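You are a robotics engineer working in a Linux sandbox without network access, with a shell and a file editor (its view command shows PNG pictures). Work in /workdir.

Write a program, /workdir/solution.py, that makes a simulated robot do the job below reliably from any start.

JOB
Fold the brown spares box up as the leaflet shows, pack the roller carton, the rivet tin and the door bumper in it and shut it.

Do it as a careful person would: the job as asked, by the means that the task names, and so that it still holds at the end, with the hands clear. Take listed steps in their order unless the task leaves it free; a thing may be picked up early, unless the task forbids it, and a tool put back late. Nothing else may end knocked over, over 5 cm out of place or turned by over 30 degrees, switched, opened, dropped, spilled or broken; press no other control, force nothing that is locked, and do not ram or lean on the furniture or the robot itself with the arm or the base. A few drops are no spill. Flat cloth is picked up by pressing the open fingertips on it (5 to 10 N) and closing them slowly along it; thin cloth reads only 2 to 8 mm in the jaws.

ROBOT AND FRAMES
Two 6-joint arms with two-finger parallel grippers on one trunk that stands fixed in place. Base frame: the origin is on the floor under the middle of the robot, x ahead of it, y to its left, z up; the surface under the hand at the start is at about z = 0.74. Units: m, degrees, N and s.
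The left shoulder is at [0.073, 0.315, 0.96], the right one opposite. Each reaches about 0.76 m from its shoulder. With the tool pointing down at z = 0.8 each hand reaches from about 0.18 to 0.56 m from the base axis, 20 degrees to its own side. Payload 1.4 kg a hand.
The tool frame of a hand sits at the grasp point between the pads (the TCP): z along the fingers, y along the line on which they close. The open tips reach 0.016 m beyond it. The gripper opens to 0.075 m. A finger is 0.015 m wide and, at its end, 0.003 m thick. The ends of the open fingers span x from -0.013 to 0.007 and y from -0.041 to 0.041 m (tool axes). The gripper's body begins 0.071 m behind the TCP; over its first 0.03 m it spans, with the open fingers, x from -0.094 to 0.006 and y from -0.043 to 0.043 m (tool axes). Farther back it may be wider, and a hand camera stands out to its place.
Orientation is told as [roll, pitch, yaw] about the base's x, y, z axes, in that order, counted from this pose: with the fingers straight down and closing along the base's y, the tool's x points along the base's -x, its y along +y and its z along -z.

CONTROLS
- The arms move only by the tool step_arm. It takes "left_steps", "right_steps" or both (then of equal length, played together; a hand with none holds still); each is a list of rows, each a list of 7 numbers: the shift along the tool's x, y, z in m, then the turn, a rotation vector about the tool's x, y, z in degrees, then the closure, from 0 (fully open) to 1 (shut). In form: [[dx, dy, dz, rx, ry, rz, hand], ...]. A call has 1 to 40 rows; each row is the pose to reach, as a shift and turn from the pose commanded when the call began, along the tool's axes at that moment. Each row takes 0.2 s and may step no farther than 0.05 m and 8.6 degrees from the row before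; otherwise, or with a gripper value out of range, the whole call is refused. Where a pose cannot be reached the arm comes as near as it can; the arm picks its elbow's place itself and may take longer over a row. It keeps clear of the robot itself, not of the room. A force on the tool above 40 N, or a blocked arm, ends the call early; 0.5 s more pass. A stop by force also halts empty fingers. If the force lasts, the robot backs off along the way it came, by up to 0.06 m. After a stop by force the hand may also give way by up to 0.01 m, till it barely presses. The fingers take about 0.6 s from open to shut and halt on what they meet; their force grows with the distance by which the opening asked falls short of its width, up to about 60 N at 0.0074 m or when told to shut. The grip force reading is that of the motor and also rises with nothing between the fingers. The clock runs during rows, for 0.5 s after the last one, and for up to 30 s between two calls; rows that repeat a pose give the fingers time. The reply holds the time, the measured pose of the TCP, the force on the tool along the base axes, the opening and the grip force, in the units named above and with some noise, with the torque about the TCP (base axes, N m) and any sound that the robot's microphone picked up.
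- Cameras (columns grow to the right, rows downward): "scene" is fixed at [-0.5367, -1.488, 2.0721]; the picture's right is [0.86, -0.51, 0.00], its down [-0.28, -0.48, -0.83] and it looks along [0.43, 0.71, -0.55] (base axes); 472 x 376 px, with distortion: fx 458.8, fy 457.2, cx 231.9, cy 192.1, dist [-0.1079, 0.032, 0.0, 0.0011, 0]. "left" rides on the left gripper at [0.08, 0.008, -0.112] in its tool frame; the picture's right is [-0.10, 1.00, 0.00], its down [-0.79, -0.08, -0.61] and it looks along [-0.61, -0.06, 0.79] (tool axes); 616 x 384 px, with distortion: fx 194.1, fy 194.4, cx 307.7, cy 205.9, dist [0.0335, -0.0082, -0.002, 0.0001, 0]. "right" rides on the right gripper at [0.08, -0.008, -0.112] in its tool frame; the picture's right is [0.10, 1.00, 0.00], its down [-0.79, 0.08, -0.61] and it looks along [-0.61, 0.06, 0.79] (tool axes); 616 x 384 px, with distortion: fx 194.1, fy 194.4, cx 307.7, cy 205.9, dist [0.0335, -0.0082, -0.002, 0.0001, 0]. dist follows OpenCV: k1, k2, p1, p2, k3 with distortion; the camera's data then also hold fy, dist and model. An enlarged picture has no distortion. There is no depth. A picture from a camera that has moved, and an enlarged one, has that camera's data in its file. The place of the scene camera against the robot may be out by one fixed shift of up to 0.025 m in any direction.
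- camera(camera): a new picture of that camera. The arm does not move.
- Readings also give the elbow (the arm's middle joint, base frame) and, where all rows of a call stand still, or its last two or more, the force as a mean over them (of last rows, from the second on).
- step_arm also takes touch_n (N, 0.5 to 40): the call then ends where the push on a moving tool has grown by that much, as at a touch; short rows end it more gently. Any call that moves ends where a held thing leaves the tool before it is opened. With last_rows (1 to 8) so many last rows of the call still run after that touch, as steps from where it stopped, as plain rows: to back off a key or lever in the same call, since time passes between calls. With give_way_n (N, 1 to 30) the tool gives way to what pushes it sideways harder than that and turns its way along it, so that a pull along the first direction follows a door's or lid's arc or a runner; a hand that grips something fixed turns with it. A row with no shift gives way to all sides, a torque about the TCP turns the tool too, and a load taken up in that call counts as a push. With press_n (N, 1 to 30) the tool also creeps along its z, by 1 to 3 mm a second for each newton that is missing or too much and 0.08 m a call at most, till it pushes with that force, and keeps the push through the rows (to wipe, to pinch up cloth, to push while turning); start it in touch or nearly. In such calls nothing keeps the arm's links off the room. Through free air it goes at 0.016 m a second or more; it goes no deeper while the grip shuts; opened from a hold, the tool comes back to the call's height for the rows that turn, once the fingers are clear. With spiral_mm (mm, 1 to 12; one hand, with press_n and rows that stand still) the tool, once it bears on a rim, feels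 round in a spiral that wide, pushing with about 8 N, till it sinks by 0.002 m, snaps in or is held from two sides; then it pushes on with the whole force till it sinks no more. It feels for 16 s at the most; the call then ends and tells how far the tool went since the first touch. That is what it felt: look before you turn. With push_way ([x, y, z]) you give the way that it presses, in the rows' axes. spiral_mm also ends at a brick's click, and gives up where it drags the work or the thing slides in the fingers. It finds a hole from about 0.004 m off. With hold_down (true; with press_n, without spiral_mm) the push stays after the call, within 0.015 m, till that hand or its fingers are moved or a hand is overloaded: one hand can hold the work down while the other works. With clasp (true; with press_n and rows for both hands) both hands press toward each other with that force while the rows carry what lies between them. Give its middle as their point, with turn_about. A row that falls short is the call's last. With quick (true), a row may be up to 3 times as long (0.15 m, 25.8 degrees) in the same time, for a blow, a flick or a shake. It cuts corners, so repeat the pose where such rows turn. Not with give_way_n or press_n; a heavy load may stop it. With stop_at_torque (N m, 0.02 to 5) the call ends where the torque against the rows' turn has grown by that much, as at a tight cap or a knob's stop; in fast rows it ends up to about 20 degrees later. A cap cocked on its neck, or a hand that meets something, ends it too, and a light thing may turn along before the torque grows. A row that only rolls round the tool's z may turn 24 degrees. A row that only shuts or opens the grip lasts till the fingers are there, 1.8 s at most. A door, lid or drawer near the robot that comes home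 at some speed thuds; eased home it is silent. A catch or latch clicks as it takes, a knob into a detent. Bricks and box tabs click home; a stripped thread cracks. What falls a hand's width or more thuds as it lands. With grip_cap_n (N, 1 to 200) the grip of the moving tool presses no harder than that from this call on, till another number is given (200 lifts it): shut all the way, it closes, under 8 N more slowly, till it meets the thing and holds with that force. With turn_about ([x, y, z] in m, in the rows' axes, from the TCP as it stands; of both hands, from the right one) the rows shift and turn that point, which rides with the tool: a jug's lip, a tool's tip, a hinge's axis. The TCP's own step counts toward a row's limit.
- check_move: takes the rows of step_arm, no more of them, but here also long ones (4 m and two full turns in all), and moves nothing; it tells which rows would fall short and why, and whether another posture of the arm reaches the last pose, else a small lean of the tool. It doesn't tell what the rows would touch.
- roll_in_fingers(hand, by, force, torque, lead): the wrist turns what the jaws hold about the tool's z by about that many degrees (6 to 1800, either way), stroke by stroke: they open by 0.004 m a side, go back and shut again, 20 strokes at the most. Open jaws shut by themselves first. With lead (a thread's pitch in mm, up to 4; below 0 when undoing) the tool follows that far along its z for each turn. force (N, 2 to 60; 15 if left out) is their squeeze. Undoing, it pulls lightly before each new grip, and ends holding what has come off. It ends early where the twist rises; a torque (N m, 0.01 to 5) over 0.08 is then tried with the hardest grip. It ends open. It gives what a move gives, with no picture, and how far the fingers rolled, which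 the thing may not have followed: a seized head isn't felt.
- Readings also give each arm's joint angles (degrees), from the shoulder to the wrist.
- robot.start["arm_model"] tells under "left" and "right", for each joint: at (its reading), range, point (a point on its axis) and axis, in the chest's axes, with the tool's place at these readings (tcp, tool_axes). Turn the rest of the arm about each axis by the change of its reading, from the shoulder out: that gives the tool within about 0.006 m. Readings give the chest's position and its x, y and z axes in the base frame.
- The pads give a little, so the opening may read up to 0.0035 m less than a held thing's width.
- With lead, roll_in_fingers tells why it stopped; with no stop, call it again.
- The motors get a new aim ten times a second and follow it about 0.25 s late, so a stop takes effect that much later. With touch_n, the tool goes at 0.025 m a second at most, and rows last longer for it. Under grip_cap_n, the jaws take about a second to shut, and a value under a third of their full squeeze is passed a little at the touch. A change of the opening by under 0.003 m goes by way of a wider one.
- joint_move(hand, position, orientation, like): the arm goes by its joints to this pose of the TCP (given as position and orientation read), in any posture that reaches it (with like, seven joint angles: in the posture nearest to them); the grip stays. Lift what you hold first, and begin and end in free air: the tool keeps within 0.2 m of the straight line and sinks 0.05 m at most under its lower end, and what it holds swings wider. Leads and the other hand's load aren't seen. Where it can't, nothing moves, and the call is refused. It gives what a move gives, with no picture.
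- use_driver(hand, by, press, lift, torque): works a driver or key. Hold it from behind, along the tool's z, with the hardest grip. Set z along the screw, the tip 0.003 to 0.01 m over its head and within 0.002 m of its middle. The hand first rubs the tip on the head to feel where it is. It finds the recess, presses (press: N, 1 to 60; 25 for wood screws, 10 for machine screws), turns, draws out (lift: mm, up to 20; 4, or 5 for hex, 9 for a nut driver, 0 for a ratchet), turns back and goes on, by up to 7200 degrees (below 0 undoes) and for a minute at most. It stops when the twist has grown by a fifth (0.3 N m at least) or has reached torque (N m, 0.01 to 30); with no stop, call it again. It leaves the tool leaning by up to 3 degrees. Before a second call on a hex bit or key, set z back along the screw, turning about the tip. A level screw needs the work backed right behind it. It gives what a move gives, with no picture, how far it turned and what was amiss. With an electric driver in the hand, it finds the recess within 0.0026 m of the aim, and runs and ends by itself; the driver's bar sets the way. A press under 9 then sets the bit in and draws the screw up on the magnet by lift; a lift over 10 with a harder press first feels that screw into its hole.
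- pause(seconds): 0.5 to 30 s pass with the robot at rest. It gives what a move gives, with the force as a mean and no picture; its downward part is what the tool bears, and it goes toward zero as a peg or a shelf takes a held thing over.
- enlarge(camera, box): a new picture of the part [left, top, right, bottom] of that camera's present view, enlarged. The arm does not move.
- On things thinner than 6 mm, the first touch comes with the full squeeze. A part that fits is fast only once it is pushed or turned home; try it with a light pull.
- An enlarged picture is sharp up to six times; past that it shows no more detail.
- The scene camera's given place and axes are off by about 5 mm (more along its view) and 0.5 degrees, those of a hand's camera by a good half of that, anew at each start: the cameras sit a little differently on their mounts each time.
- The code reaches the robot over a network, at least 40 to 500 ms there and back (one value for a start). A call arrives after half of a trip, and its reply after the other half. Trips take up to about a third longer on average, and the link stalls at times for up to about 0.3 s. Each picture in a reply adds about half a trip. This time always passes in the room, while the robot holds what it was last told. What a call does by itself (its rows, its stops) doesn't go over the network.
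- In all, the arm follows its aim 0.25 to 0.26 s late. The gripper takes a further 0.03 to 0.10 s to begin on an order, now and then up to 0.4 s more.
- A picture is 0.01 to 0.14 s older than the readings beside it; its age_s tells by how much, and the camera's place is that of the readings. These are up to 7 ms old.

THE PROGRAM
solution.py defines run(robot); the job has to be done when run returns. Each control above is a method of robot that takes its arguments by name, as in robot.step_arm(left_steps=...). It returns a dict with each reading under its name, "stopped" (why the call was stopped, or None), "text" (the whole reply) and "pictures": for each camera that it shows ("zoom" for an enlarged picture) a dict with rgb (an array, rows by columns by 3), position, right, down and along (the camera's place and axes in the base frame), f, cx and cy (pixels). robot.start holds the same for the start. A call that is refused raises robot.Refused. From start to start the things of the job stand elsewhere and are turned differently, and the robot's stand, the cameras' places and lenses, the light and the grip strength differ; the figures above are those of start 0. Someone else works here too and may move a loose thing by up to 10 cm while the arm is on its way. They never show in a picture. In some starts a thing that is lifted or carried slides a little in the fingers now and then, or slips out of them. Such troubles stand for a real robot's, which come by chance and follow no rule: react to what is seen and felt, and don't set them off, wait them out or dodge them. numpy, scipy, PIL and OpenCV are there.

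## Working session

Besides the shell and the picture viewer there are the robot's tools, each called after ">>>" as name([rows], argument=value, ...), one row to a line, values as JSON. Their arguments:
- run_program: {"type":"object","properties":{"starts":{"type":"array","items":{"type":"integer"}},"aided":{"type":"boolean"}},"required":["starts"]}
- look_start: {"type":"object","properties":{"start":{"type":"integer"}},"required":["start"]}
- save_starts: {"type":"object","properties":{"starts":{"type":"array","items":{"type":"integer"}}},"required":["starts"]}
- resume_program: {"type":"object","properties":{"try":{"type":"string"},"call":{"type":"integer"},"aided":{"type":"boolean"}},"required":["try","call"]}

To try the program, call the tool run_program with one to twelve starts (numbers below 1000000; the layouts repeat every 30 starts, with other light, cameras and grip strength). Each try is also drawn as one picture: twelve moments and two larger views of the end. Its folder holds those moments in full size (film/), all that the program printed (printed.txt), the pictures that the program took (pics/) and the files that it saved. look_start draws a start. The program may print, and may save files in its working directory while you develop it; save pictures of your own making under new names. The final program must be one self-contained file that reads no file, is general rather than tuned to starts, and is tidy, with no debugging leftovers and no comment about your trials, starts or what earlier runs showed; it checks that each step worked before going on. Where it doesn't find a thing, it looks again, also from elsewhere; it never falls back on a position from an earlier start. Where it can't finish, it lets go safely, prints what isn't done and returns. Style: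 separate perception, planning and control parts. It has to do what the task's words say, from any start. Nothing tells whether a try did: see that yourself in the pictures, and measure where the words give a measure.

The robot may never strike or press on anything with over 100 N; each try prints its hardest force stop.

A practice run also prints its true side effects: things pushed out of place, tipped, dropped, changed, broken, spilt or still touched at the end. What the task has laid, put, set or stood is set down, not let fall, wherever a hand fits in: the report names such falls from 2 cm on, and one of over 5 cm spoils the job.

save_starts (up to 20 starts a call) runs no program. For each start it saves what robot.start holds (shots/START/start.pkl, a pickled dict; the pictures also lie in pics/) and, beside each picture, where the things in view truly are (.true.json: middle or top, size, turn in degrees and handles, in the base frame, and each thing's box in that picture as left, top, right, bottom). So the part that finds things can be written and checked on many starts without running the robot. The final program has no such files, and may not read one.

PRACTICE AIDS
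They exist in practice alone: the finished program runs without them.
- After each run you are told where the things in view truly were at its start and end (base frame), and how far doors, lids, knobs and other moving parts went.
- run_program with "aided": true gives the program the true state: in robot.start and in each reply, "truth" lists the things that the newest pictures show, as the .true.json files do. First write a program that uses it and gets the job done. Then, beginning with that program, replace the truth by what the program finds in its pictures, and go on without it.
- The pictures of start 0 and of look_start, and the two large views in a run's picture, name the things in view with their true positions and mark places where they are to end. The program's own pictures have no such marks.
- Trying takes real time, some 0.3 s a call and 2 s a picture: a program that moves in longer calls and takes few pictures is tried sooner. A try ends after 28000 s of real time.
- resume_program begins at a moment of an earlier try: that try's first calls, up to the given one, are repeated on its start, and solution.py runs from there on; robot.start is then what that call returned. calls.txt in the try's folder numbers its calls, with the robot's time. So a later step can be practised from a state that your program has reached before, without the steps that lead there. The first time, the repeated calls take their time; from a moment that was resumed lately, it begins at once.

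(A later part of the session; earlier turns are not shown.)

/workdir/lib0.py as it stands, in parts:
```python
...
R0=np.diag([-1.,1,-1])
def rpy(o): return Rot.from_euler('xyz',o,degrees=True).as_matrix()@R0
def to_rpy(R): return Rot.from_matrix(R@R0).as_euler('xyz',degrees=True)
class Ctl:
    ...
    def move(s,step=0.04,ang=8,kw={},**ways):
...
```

```bash
cd /workdir && cat > /tmp/rect.py <<'E'
import pickle,numpy as np,cv2
L=pickle.load(open('runs/005_start7/L.pkl','rb'))
T={t['name']:t for t in L[1]['truth']}
print([len(l['truth']) for l in L])
c=np.array(T['brown spares box']['centre'])
a=np.array(T['brown spares box lid flap']['pivot'])-np.array(T['brown spares box inner wall']['pivot'])
ey=a/np.linalg.norm(a); ex=np.cross(ey,[0,0,1]); B=np.array([ex,ey,[0,0,1]])
for n,t in T.items():
    if 'pivot' in t: print(n[17:].ljust(18),(1000*B@(t['centre']-c)).round(1),(1000*B@(t['pivot']-c)).round(1),(B@t['axis']).round(1),[(1000*B@(h-c)).round(1) for h in t.get('handles',[])],t['shut_open'])
S=3.4
xs=np.arange(-160,160,1/S)/1000; ys=np.arange(-210,340,1/S)/1000
Y,X=np.meshgrid(ys,xs)
P=c+X[...,None]*ex+Y[...,None]*ey+[0,0,0.002]
out=np.zeros(P.shape,np.uint8)
for l in L[2:9]:
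    p=l['pictures']['zoom']; d=P-p['position']; z=d@p['along']
    u=(p['f']*(d@p['right'])/z+p['cx']).astype('f4'); v=(p['f']*(d@p['down'])/z+p['cy']).astype('f4')
    im=cv2.remap(p['rgb'],u,v,cv2.INTER_CUBIC); m=(u>1)&(v>1)&(u<470)&(v<374)
    out[m]=im[m]
cv2.imwrite('/tmp/m.png',out[...,::-1])
E
python3 /tmp/rect.py
```

```text
[16, 16, 16, 16, 16, 16, 16, 16, 16, 16, 16]
inner wall         [  -0.2 -162.2    0. ] [  -0.4 -136.1    0. ] [-1. -0.  0.] [array([   0. , -180.3,    0. ])] [90.0, 0.0]
right front ear    [ 117.4 -102.4    0. ] [118.8 -73.    0. ] [-1. -0.  0.] [array([ 113.1, -125.1,    0. ])] [90.0, 0.0]
wall top           [  -0.7 -133.1    0. ] [  -0.2 -129.     0. ] [-1. -0.  0.] [] [90.0, 0.0]
lid flap           [-1.000e-01  2.952e+02  0.000e+00] [ -0.4 273.    0. ] [1. 0. 0.] [array([1.000e-01, 3.103e+02, 0.000e+00])] [90.0, 0.0]
front wall         [  -0.4 -102.8    0. ] [ -0.6 -76.7   0. ] [-1. -0.  0.] [] [90.0, 0.0]
right lid wing     [106.8 204.6   0. ] [ 87.1 201.2   0. ] [ 0. -1.  0.] [array([123.4, 216.7,   0. ])] [90.0, 0.0]
right side         [117.8   0.4   0. ] [91.7  0.2  0. ] [ 0. -1.  0.] [] [90.0, 0.0]
lid                [ -0.6 201.4   0. ] [1.0e-01 1.3e+02 0.0e+00] [1. 0. 0.] [] [90.0, 0.0]
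left front ear     [-118.4 -102.2    0. ] [-119.   -73.1    0. ] [-1. -0.  0.] [array([-107.5, -125.1,    0. ])] [90.0, 0.0]
left lid wing      [-107.8  204.4    0. ] [-87.3 201.8   0. ] [-0.  1.  0.] [array([-124.5,  217.4,    0. ])] [90.0, 0.0]
```

View /tmp/m.png

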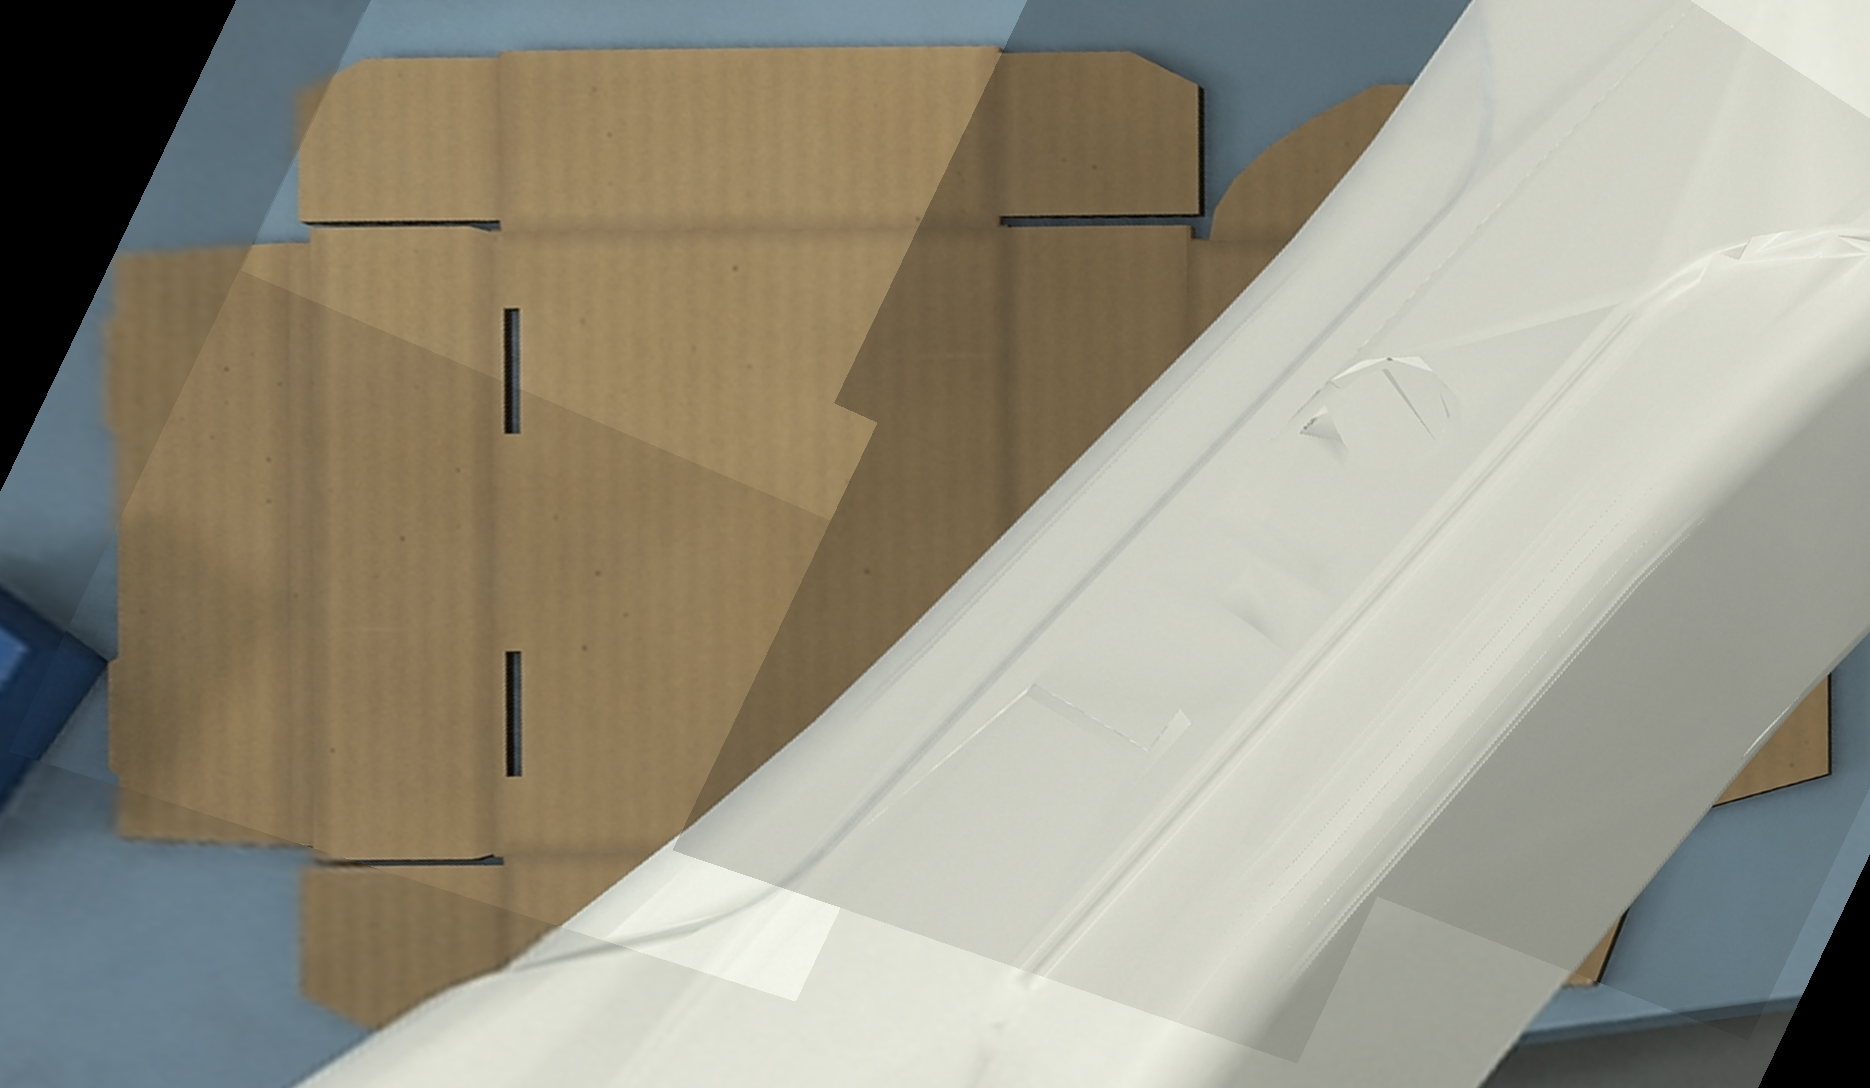

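```bash
cd /workdir && cat > /tmp/kin.py <<'E'
import pickle,numpy as np
from scipy.spatial.transform import Rotation as Rot
np.set_printoptions(precision=4,suppress=True)
for s in (0,7,18):
  st=pickle.load(open(f'/workdir/shots/{s}/start.pkl','rb'))
  for h in('left','right'):
    m=st['arm_model'][h]
    q=np.array([0,0,0,90,0,90,0.])
    R=np.eye(3);t=np.zeros(3)
    print(s,h)
    for i in (0,1,3,4,5,6):
        a=np.array(m['axis'][i]);p=np.array(m['point'][i]);a/=np.linalg.norm(a)
        if s==0 or i==6:print(i,R@p+t,R@a)
        Ri=Rot.from_rotvec(a*np.radians(q[i]-m['at'][i])).as_matrix()
        t=t+R@(p-Ri@p);R=R@Ri
    print(R@m['tcp']+t,(R@np.array(m['tool_axes']).T).T.ravel())
E
python3 /tmp/kin.py
```

```text
0 left
0 [ 0.06    0.3    -0.0409] [ 0.  0. -1.]
1 [0.08 0.3  0.  ] [-0.0001  1.      0.    ]
3 [0.08  0.3   0.264] [-0.0001  1.     -0.    ]
4 [0.325 0.3   0.324] [-0.0001  1.     -0.    ]
5 [0.399  0.3    0.3635] [-0.     -0.0001  1.    ]
6 [0.4343 0.3    0.324 ] [-1.     -0.0001  0.0001]
[0.5653 0.3001 0.28  ] [-0.0001 -0.     -1.     -0.0001  1.     -0.0001  1.      0.0001 -0.0001]
0 right
0 [ 0.06   -0.3    -0.0409] [0. 0. 1.]
1 [ 0.08 -0.3  -0.  ] [-0.0001  1.      0.    ]
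3 [ 0.08  -0.3    0.264] [-0.0001  1.      0.    ]
4 [ 0.325 -0.3    0.324] [-0.0001  1.      0.    ]
5 [ 0.399  -0.3     0.3634] [-0.      0.0001 -1.    ]
6 [ 0.4344 -0.2999  0.3239] [ 1.      0.0002 -0.    ]
[ 0.5653 -0.2999  0.28  ] [ 0.     -0.     -1.     -0.0002  1.      0.0001  1.      0.0002 -0.    ]
7 left
6 [0.4343 0.3    0.3241] [-1.      0.0001 -0.    ]
[0.5653 0.3    0.2801] [ 0.      0.0001 -1.      0.0001  1.      0.0001  1.     -0.0001  0.    ]
7 right
6 [ 0.4343 -0.3     0.3239] [ 1.      0.     -0.0001]
[ 0.5653 -0.3     0.2799] [-0.0001  0.     -1.     -0.0001  1.      0.0001  1.      0.     -0.0001]
18 left
6 [0.4343 0.2999 0.324 ] [-1.      0.      0.0001]
[0.5653 0.2999 0.28  ] [-0.0001 -0.     -1.      0.      1.     -0.      1.     -0.     -0.0001]
18 right
6 [ 0.4342 -0.3     0.324 ] [ 1.  0. -0.]
[ 0.5653 -0.3     0.28  ] [-0. -0. -1. -0.  1.  0.  1.  0. -0.]
```

```bash
cd /workdir && cat >> lib0.py <<'E'
RT0=np.array([[0,0,1.],[0,1,0],[-1,0,0]])
def rx(a): return Rot.from_euler('x',a,degrees=True).as_matrix()
def ry(a): return Rot.from_euler('y',a,degrees=True).as_matrix()
def rz(a): return Rot.from_euler('z',a,degrees=True).as_matrix()
LIM=np.array([[-148,148],[-88,118],[2,175],[-88,88],[-88,88],[-118,118]])
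def ik(h,p,R):
    W=np.array(p)-R@[0.044,0,0.1663]-[0.06,0.3 if h=='left' else -0.3,0.96]
    a1=np.arctan2(W[1],W[0]); M=rz(np.degrees(a1)).T@R@RT0.T
    z=M[:,0]; a5=np.arcsin(np.clip(z[1],-1,1)); th=np.arctan2(-z[2],z[0])
    if th<-np.pi/2: th+=2*np.pi
    N=(ry(np.degrees(th))@rz(np.degrees(a5))).T@M; a6=np.arctan2(N[2,1],N[1,1])
    r=np.hypot(W[0],W[1])-0.02-0.074*np.cos(th); zz=W[2]+0.074*np.sin(th)
    l1,l2=0.264,np.hypot(.245,.06); c=(r*r+zz*zz-l1*l1-l2*l2)/(2*l1*l2)
    if abs(c)>1: return None
    e=np.arccos(c); q2=np.arctan2(r,zz)-np.arctan2(l2*np.sin(e),l1+l2*np.cos(e)); q3=e+np.arctan2(.06,.245)
    return np.degrees([a1,q2,q3,th-q2-q3+np.pi/2,a5,a6])
def margin(h,p,R):
    q=ik(h,p,R)
    return -99 if q is None else min((q-LIM[:,0]).min(),(LIM[:,1]-q).min())
def proj(pic,P):
    d=np.asarray(P)-pic['position']; z=d@pic['along']; x=d@pic['right']/z; y=d@pic['down']/z
    if 'dist' in pic:
        k1,k2,p1,p2,k3=pic['dist']; r2=x*x+y*y; k=1+k1*r2+k2*r2*r2+k3*r2**3
        x,y=x*k+2*p1*x*y+p2*(r2+2*x*x),y*k+p1*(r2+2*y*y)+2*p2*x*y
    return np.stack([pic['f']*x+pic['cx'],pic.get('fy',pic['f'])*y+pic['cy']],-1)
E
cat > solution.py <<'E'
import os,sys,time,pickle
sys.path.insert(0,'/workdir')
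from lib0 import *
def poses(cam):
    out=[]
    for ax,sg in ((0,1),(1,1),(1,-1),(0,-1),(2,-1)):
        best=None
        for p in [np.array([x,y,z]) for x in(.25,.32,.4) for y in(-.55,-.45,-.35) for z in(.92,1.0,1.1,1.2)]:
            u=proj(cam,p)
            if not(90<u[0]<380 and 90<u[1]<290): continue
            v=p-cam['position'];v/=np.linalg.norm(v)
            A=Rot.align_vectors([v*sg],[np.eye(3)[ax]])[0].as_matrix()
            for a in range(0,360,10):
                R=Rot.from_rotvec(v*np.radians(a)).as_matrix()@A
                W=p-R@[0.044,0,0.1663]
                if W[0]>.47 or W[2]<.9: continue
                m=margin('right',p,R)
                if best is None or m>best[0]: best=(m,p,R)
        print(ax,sg,best[0],best[1],ik('right',*best[1:])); out.append(best)
    return out
def run(robot):
    c=Ctl(robot)
    L=[]
    def keep(r): L.append(r); return r
    for b in ([140,120,330,300],[160,200,260,290],[230,190,330,280],[150,130,240,210],[215,120,305,200]):
        keep(robot.enlarge(camera="scene", box=b))
    cam=robot.start['pictures']['scene']
    for m,p,R in poses(cam):
        if m<3: continue
        try: r=robot.joint_move(hand='right',position=list(p),orientation=list(to_rpy(R)))
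        except robot.Refused as e: print(e); continue
        print(r['right_position'],r['right_joint angles'],r['stopped'])
        for g in (0,1):
            robot.step_arm(right_steps=[[0,0,0,0,0,0,g]])
            u=proj(cam,p+R@[-.03,0,-.04]); s=459*.085/np.linalg.norm(p-cam['position'])
            keep(robot.enlarge(camera='scene',box=[int(max(0,u[0]-s)),int(max(0,u[1]-s)),int(min(472,u[0]+s)),int(min(376,u[1]+s))]))
        keep(robot.camera(camera='scene'))
    pickle.dump(L,open('L.pkl','wb'))
if __name__=='__main__':
    poses(pickle.load(open('shots/9/start.pkl','rb'))['pictures']['scene'])
    print(ik('right',[0.2991, -0.4984, 0.9489],rpy([-0.4, -0.5, -40.3])),ik('left',[0.2617, 0.5885, 0.9543],rpy([1.8, 0.2, 0.3])))
E
python3 solution.py
```

```text
0 1 56.16251306204676 [ 0.32 -0.55  1.1 ] [-38.84793805 -23.4536698  117.73989503  27.11324581 -23.79981507
  61.83748694]
1 1 60.482872669483925 [ 0.32 -0.55  1.2 ] [-36.58727069 -27.51712733 110.77475125  17.0760124  -10.46488931
 -21.07650197]
1 -1 -11.141412002571144 [ 0.4  -0.35  0.92] [   7.72440554   35.92825785   80.94799502   95.19487906  -22.53121467
 -129.141412  ]
0 -1 38.87375114477173 [ 0.32 -0.35  0.92] [ 22.95898404   9.48950892 130.04582919  47.59990472 -49.12624886
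 -48.93644194]
2 -1 -39.085263152834415 [ 0.25 -0.35  1.  ] [ 25.60695496  57.67967188 131.2247548  127.08526315 -35.26592668
 -60.24650994]
[-39.57091083  17.93604466  90.73692435  70.83216123  -0.40632987
   0.72907975] [49.01666061 22.70727459 83.14159355 72.93019962  1.33775267 48.73405693]
```

>>> run_program(starts=[9], aided=true)

```text
start 9: the program ran to its end; ended at 15 s after 23 calls; force stops 0; side effects: none; picture: runs/006_start9/film.png
truly, at the start (base frame, m): brown spares box middle [0.462, 0.027, 0.741], turned 170.0 degrees; roller carton middle [0.416, 0.302, 0.751], turned 56.0 degrees; brown spares box inside top [0.462, 0.025, 0.743], turned 170.0 degrees; rivet tin middle [0.606, 0.315, 0.75], turned -170.0 degrees; door bumper middle [0.403, -0.436, 0.75], turned -160.0 degrees; brown spares box right back ear middle [0.328, -0.054, 0.741], turned to 0.0 degrees (shut 90.0, open 0.0); brown spares box right front ear middle [0.364, 0.148, 0.741], turned to -0.0 degrees (shut 90.0, open 0.0); brown spares box right lid wing middle [0.32, -0.156, 0.741], turned to 0.0 degrees (shut 90.0, open 0.0); brown spares box back wall middle [0.444, -0.075, 0.741], turned to -0.0 degrees (shut 90.0, open 0.0); brown spares box lid middle [0.427, -0.172, 0.741], turned to 0.0 degrees (shut 90.0, open 0.0); brown spares box right side middle [0.346, 0.047, 0.741], turned to 0.0 degrees (shut 90.0, open 0.0); brown spares box inner wall middle [0.491, 0.187, 0.741], turned to -0.0 degrees (shut 90.0, open 0.0); brown spares box wall top middle [0.485, 0.158, 0.741], turned to -0.0 degrees (shut 90.0, open 0.0); brown spares box front wall middle [0.48, 0.128, 0.741], turned to -0.0 degrees (shut 90.0, open 0.0); brown spares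 box lid flap middle [0.41, -0.263, 0.741], turned to 0.0 degrees (shut 90.0, open 0.0); brown spares box left lid wing middle [0.532, -0.194, 0.741], turned to 0.0 degrees (shut 90.0, open 0.0)
truly, at the end (base frame, m): brown spares box middle [0.462, 0.027, 0.741], turned 170.0 degrees; roller carton middle [0.416, 0.302, 0.751], turned 56.0 degrees; brown spares box inside top [0.462, 0.025, 0.743], turned 170.0 degrees; rivet tin middle [0.606, 0.315, 0.75], turned -170.0 degrees; door bumper middle [0.403, -0.436, 0.75], turned -160.0 degrees; brown spares box lid flap middle [0.41, -0.263, 0.741], turned to 0.0 degrees (shut 90.0, open 0.0); brown spares box right front ear middle [0.364, 0.148, 0.741], turned to -0.0 degrees (shut 90.0, open 0.0); brown spares box inner wall middle [0.491, 0.187, 0.741], turned to -0.0 degrees (shut 90.0, open 0.0); brown spares box wall top middle [0.485, 0.158, 0.741], turned to -0.0 degrees (shut 90.0, open 0.0); brown spares box right side middle [0.346, 0.047, 0.741], turned to 0.0 degrees (shut 90.0, open 0.0); brown spares box front wall middle [0.48, 0.128, 0.741], turned to -0.0 degrees (shut 90.0, open 0.0); brown spares box right lid wing middle [0.32, -0.156, 0.741], turned to 0.0 degrees (shut 90.0, open 0.0); brown spares box lid middle [0.427, -0.172, 0.741], turned to 0.0 degrees (shut 90.0, open 0.0); brown spares box left lid wing middle [0.532, -0.194, 0.741], turned to 0.0 degrees (shut 90.0, open 0.0); brown spares box right back ear middle [0.328, -0.054, 0.741], turned to 0.0 degrees (shut 90.0, open 0.0); brown spares box left front ear middle [0.596, 0.107, 0.741], turned to -0.0 degrees (shut 90.0, open 0.0)
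truly, parts that move: brown spares box right back ear turns from 90 (shut) to 0 (open) degrees: 0 at the start, 0 to 0 on the way, 0 at the end; brown spares box right front ear turns from 90 (shut) to 0 (open) degrees: -0 at the start, -0 to -0 on the way, -0 at the end; brown spares box right lid wing turns from 90 (shut) to 0 (open) degrees: 0 at the start, 0 to 0 on the way, 0 at the end; brown spares box back wall turns from 90 (shut) to 0 (open) degrees: -0 at the start, -0 to -0 on the way, -0 at the end; brown spares box lid turns from 90 (shut) to 0 (open) degrees: 0 at the start, 0 to 0 on the way, 0 at the end; brown spares box right side turns from 90 (shut) to 0 (open) degrees: 0 at the start, 0 to 0 on the way, 0 at the end; brown spares box inner wall turns from 90 (shut) to 0 (open) degrees: -0 at the start, -0 to -0 on the way, -0 at the end; brown spares box wall top turns from 90 (shut) to 0 (open) degrees: -0 at the start, -0 to -0 on the way, -0 at the end
0 1 56.16251306204676 [ 0.32 -0.55  1.1 ] [-38.84793805 -23.4536698  117.73989503  27.11324581 -23.79981507
  61.83748694]
1 1 60.482872669483925 [ 0.32 -0.55  1.2 ] [-36.58727069 -27.51712733 110.77475125  17.0760124  -10.46488931
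 -21.07650197]
1 -1 -11.141412002571144 [ 0.4  -0.35  0.92] [   7.72440554   35.92825785   80.94799502   95.19487906  -22.53121467
 -129.141412  ]
0 -1 38.87375114477173 [ 0.32 -0.35  0.92] [ 22.95898404   9.48950892 130.04582919  47.59990472 -49.12624886
 -48.93644194]
2 -1 -39.085263152834415 [ 0.25 -0.35  1.  ] [ 25.60695496  57.67967188 131.2247548  127.08526315 -35.26592668
 -60.24650994]
[0.3226, -0.5489, 1.0985] [-38.7, -22.8, 0.0, 117.1, 27.7, 113.1, 61.4] None
[0.3191, -0.5524, 1.1918] [-36.7, -27.0, 0.0, 111.1, 17.7, 101.1, -20.8] None
[0.323, -0.3484, 0.9219] [22.7, 8.6, 0.0, 129.6, 47.0, 138.4, -48.5] None
```

```bash
cd /workdir && cat > /tmp/g.py <<'E'
import pickle,numpy as np,cv2,sys
sys.path.insert(0,'/workdir')
from lib0 import *
L=pickle.load(open('runs/006_start9/L.pkl','rb'))
ims=[]
for k,l in enumerate([l for l in L[5:] if 'zoom' in l['pictures']]):
    p=np.array(l['right_position']);R=rpy(l['right_orientation']);pic=l['pictures']['zoom']
    S=4
    if k//2==1:
        a=np.arange(-120,40,1/S);zz=np.arange(-130,30,1/S);A,Z=np.meshgrid(a,zz);P=np.stack([A,0*A-(37 if k%2==0 else 0),Z],-1)
    else:
        a=np.arange(-80,80,1/S);zz=np.arange(-130,30,1/S);A,Z=np.meshgrid(a,zz);P=np.stack([0*A-10,A,Z],-1)
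    uv=proj(pic,p+P/1000@R.T).astype('f4')
    im=cv2.remap(pic['rgb'],uv[...,0],uv[...,1],cv2.INTER_CUBIC)
    im=(255*(im/255)**.6).astype('u1')
    for i in range(0,640,80):
        cv2.line(im,(i,0),(i,640),(255,255,0),1);cv2.line(im,(0,i),(640,i),(255,255,0),1)
        cv2.putText(im,str(int(a[i])),(i,12),0,.4,(255,0,0));cv2.putText(im,str(int(zz[i])),(0,i+24 if i==0 else i),0,.4,(255,0,0))
    ims.append(im)
cv2.imwrite('/tmp/m.png',np.vstack([np.hstack(ims[0::2]),np.hstack(ims[1::2])])[...,::-1])
E
python3 /tmp/g.py; sed -i 's/005_start7/006_start9/; s/L\[2:9\]/L[0:5]/' /tmp/rect.py; sed -i 's#/tmp/m.png#/tmp/m2.png#' /tmp/rect.py; python3 /tmp/rect.py >/dev/null
```

```text
Traceback (most recent call last):
  File "/tmp/g.py", line 7, in <module>
    p=np.array(l['right_position']);R=rpy(l['right_orientation']);pic=l['pictures']['zoom']
               ~^^^^^^^^^^^^^^^^^^
KeyError: 'right_position'
```

View /tmp/m.png

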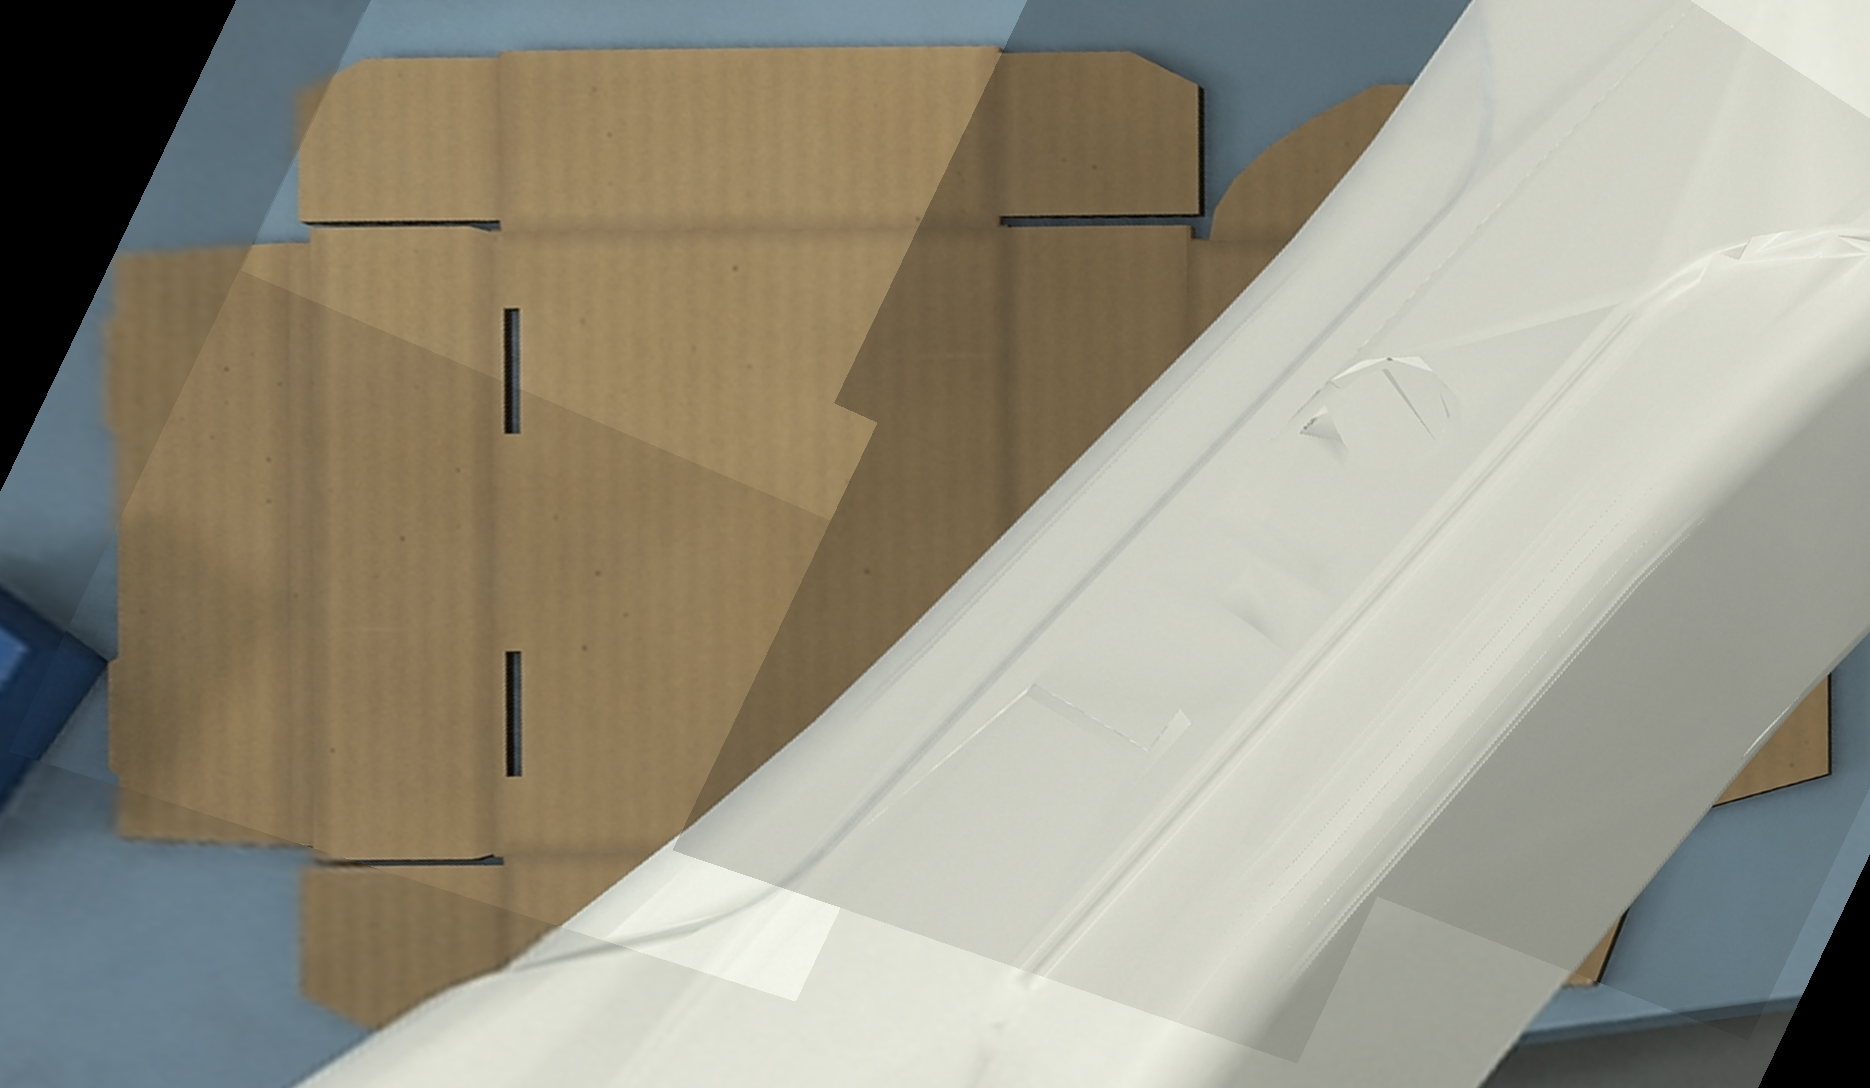

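View /tmp/m2.png

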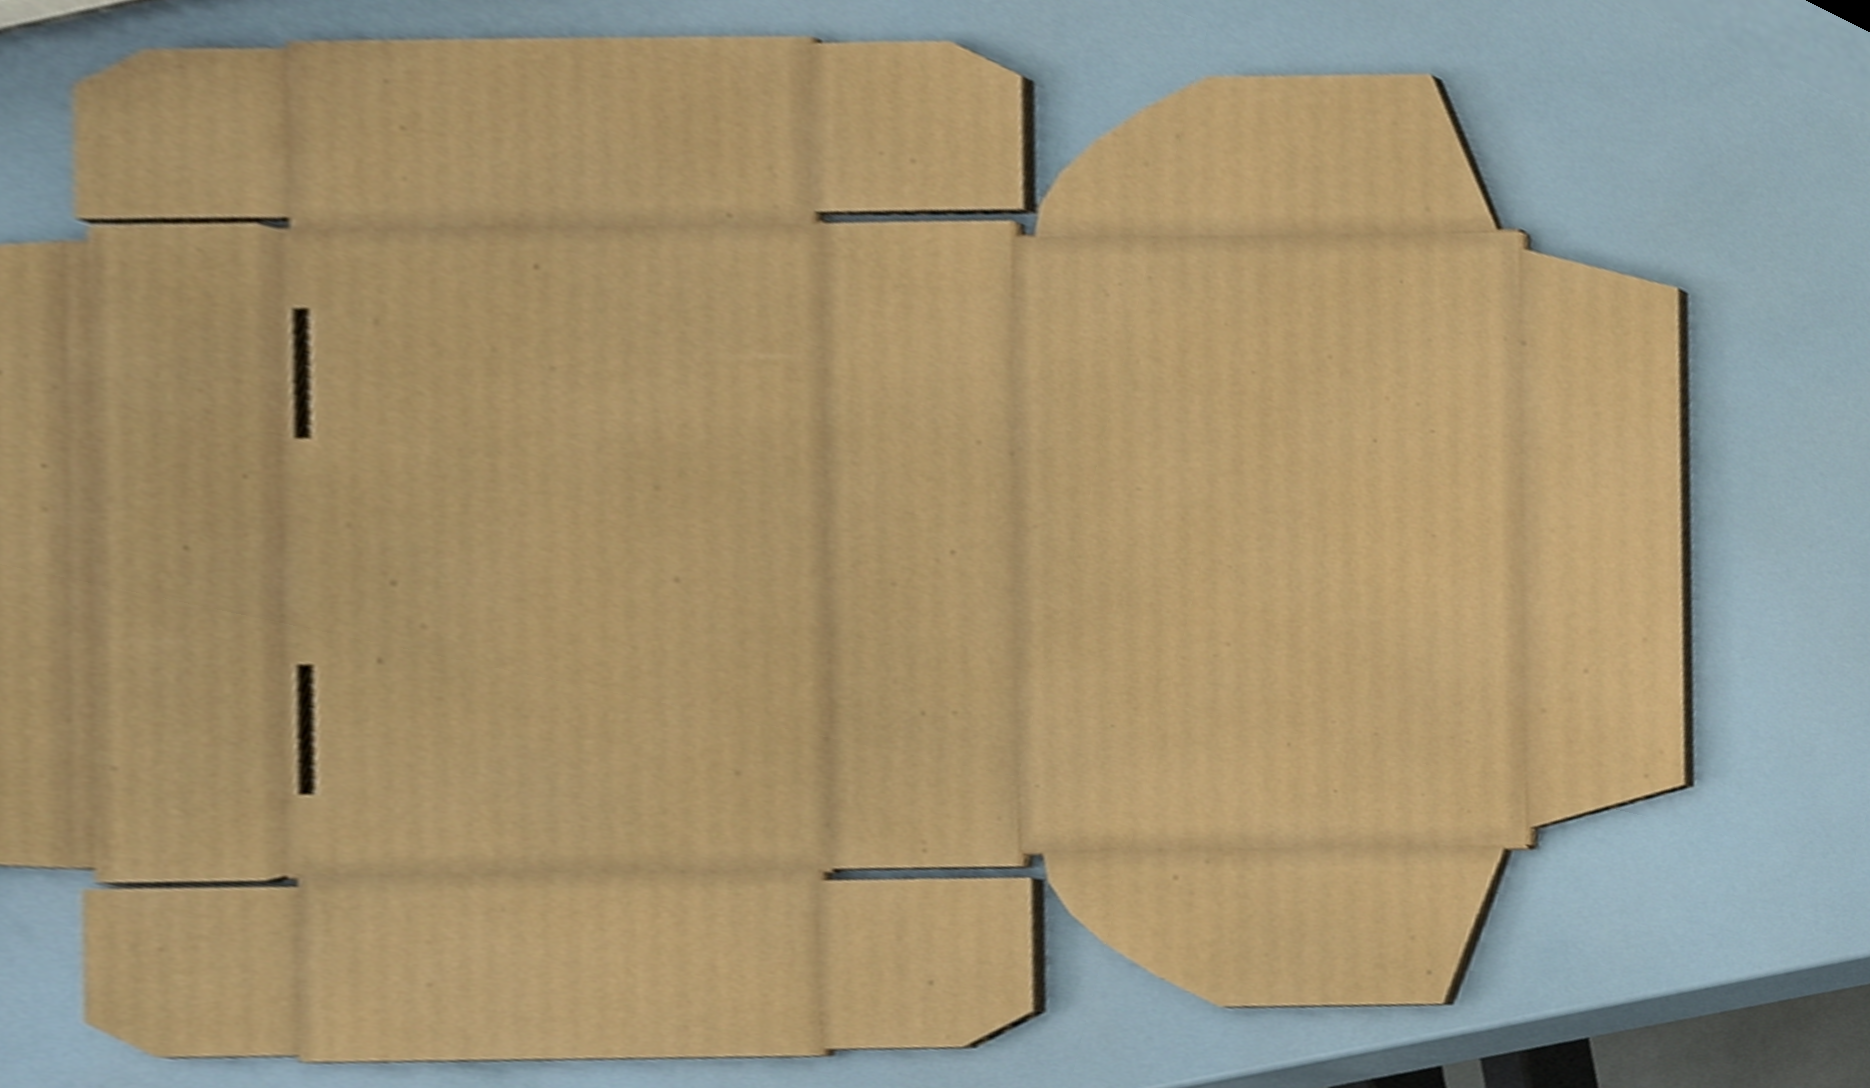

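```bash
cd /workdir && cat > /tmp/g.py <<'E'
import pickle,numpy as np,cv2,sys
sys.path.insert(0,'/workdir')
from lib0 import *
import solution
PS=[p for p in solution.poses(pickle.load(open('shots/9/start.pkl','rb'))['pictures']['scene']) if p[0]>3]
L=pickle.load(open('runs/006_start9/L.pkl','rb'))
print(L[0].keys(),L[-1].keys())
ims=[]
for k,l in enumerate([l for l in L[5:] if 'zoom' in l['pictures']]):
    _,p,R=PS[k//2];pic=l['pictures']['zoom']
    S=3.5
    if k//2==1:
        a=np.arange(-120,40,1/S);zz=np.arange(-130,30,1/S);A,Z=np.meshgrid(a,zz);P=np.stack([A,0*A-(37 if k%2==0 else 0),Z],-1)
    else:
        a=np.arange(-80,80,1/S);zz=np.arange(-130,30,1/S);A,Z=np.meshgrid(a,zz);P=np.stack([0*A-10,A,Z],-1)
    uv=proj(pic,p+P/1000@R.T).astype('f4')
    im=cv2.remap(pic['rgb'],uv[...,0],uv[...,1],cv2.INTER_CUBIC)
    im=(255*(im/255)**.6).astype('u1')
    for i in range(0,560,70):
        cv2.line(im,(i,0),(i,640),(255,255,0),1);cv2.line(im,(0,i),(640,i),(255,255,0),1)
        cv2.putText(im,str(round(a[i])),(i,12),0,.4,(255,0,0));cv2.putText(im,str(round(zz[i])),(0,i+24 if i==0 else i),0,.4,(255,0,0))
    ims.append(im)
cv2.imwrite('/tmp/m.png',np.vstack([np.hstack(ims[0::2]),np.hstack(ims[1::2])])[...,::-1])
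E
python3 /tmp/g.py | tail -1
```

```text
dict_keys(['stopped', 'text', '2.06 times; it has an f, cx and cy of its own', 'truth', 'pictures']) dict_keys(['stopped', 'text', 'taken', 'truth', 'pictures'])
```

View /tmp/m.png

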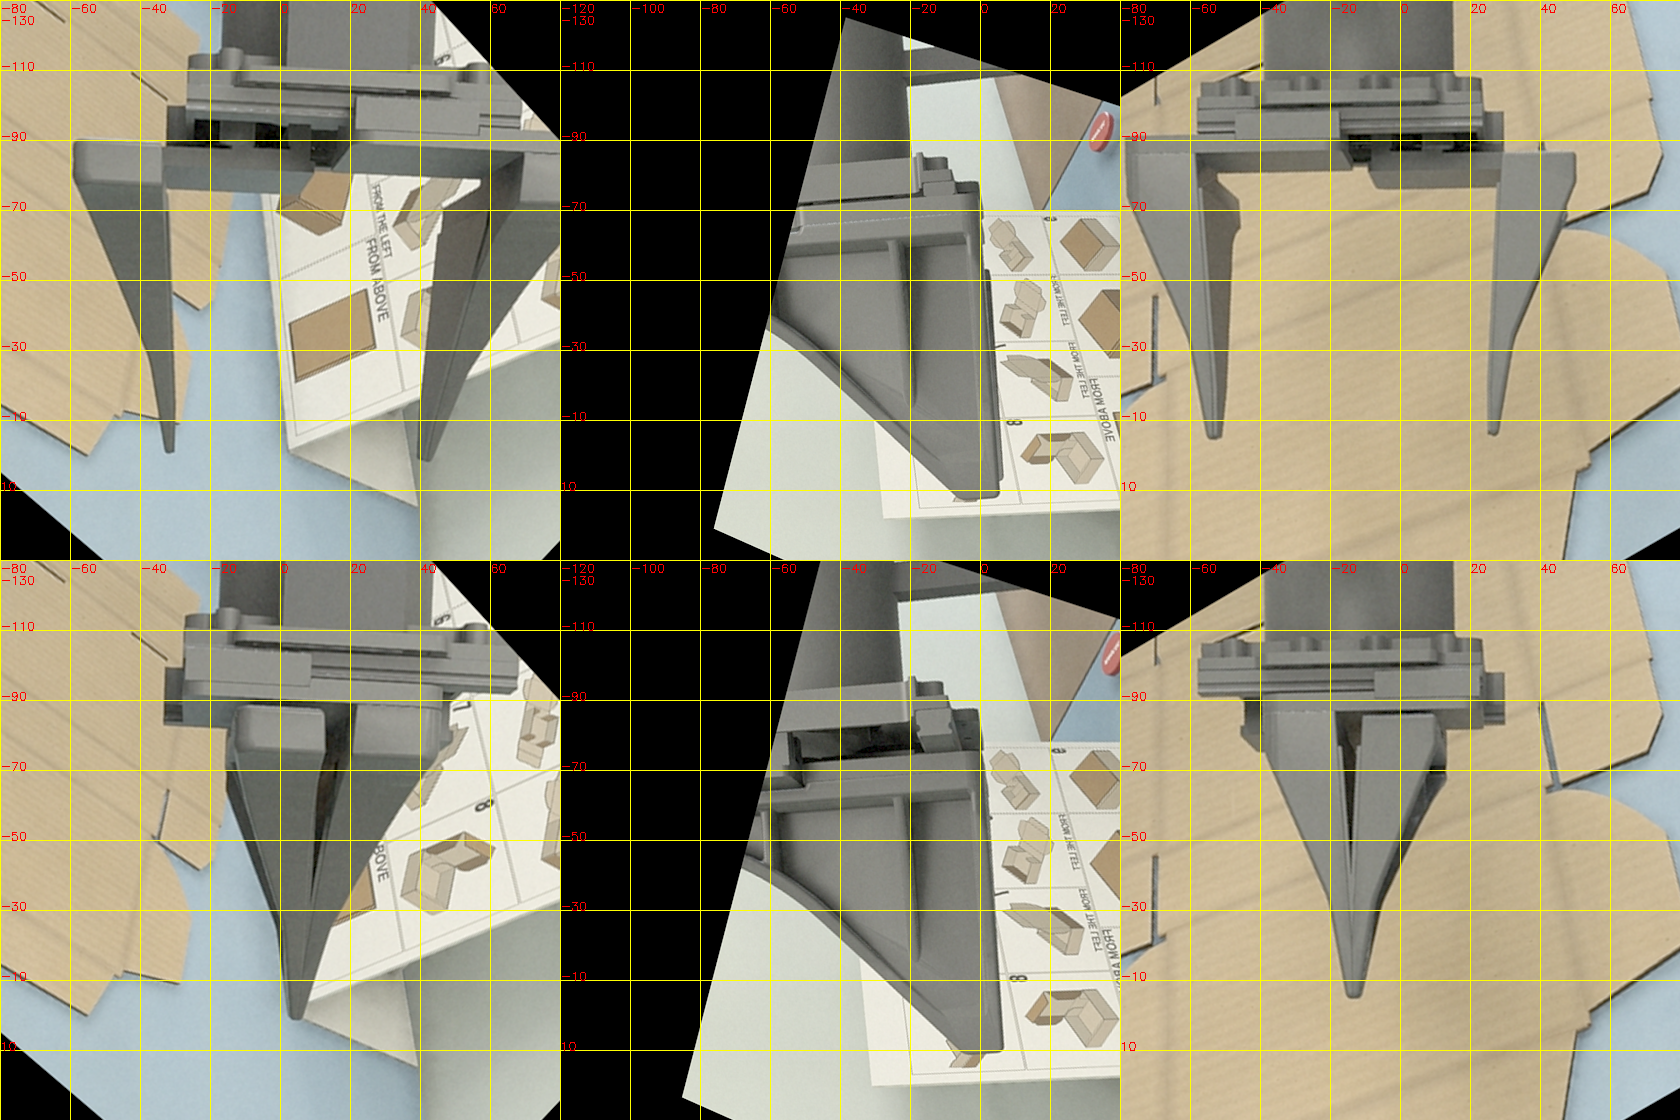

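```bash
cd /workdir
cat > solution.py <<'E'
import os,sys,time,pickle
sys.path.insert(0,'/workdir')
from lib0 import *
def run(robot):
    c=Ctl(robot)
    box=[t for t in robot.start['truth'] if t['name']=='brown spares box'][0]['centre']
    L=[('start',robot.start)]
    rng=np.random.default_rng(1)
    park={'left':([0.28,0.42,0.95],rpy([0,0,20]),0),'right':([0.28,-0.46,0.95],rpy([0,0,-20]),0)}
    c.move(left=[park['left']],right=[park['right']])
    for h,sg in(('left',1),('right',-1)):
        n=0
        while n<22:
            p=np.array([box[0]+rng.uniform(-.14,.04),box[1]+sg*rng.uniform(-.05,.2)-.03,rng.uniform(.80,.92)])
            R=rz(-sg*rng.uniform(-50,130))@ry(rng.uniform(-10,35))@rx(rng.uniform(-25,25))@R0
            if margin(h,p,R)<4 or (p-R@[.1,0,.17])[0]>box[0]+.12: continue
            n+=1
            r=c.move(**{h:[(p,R,0)]})
            L.append((h,r,robot.camera(camera=h)['pictures'][h],p,R))
        c.move(**{h:[park[h]]})
    pickle.dump(L,open('L.pkl','wb'))
E
```

```text
(no output)
```

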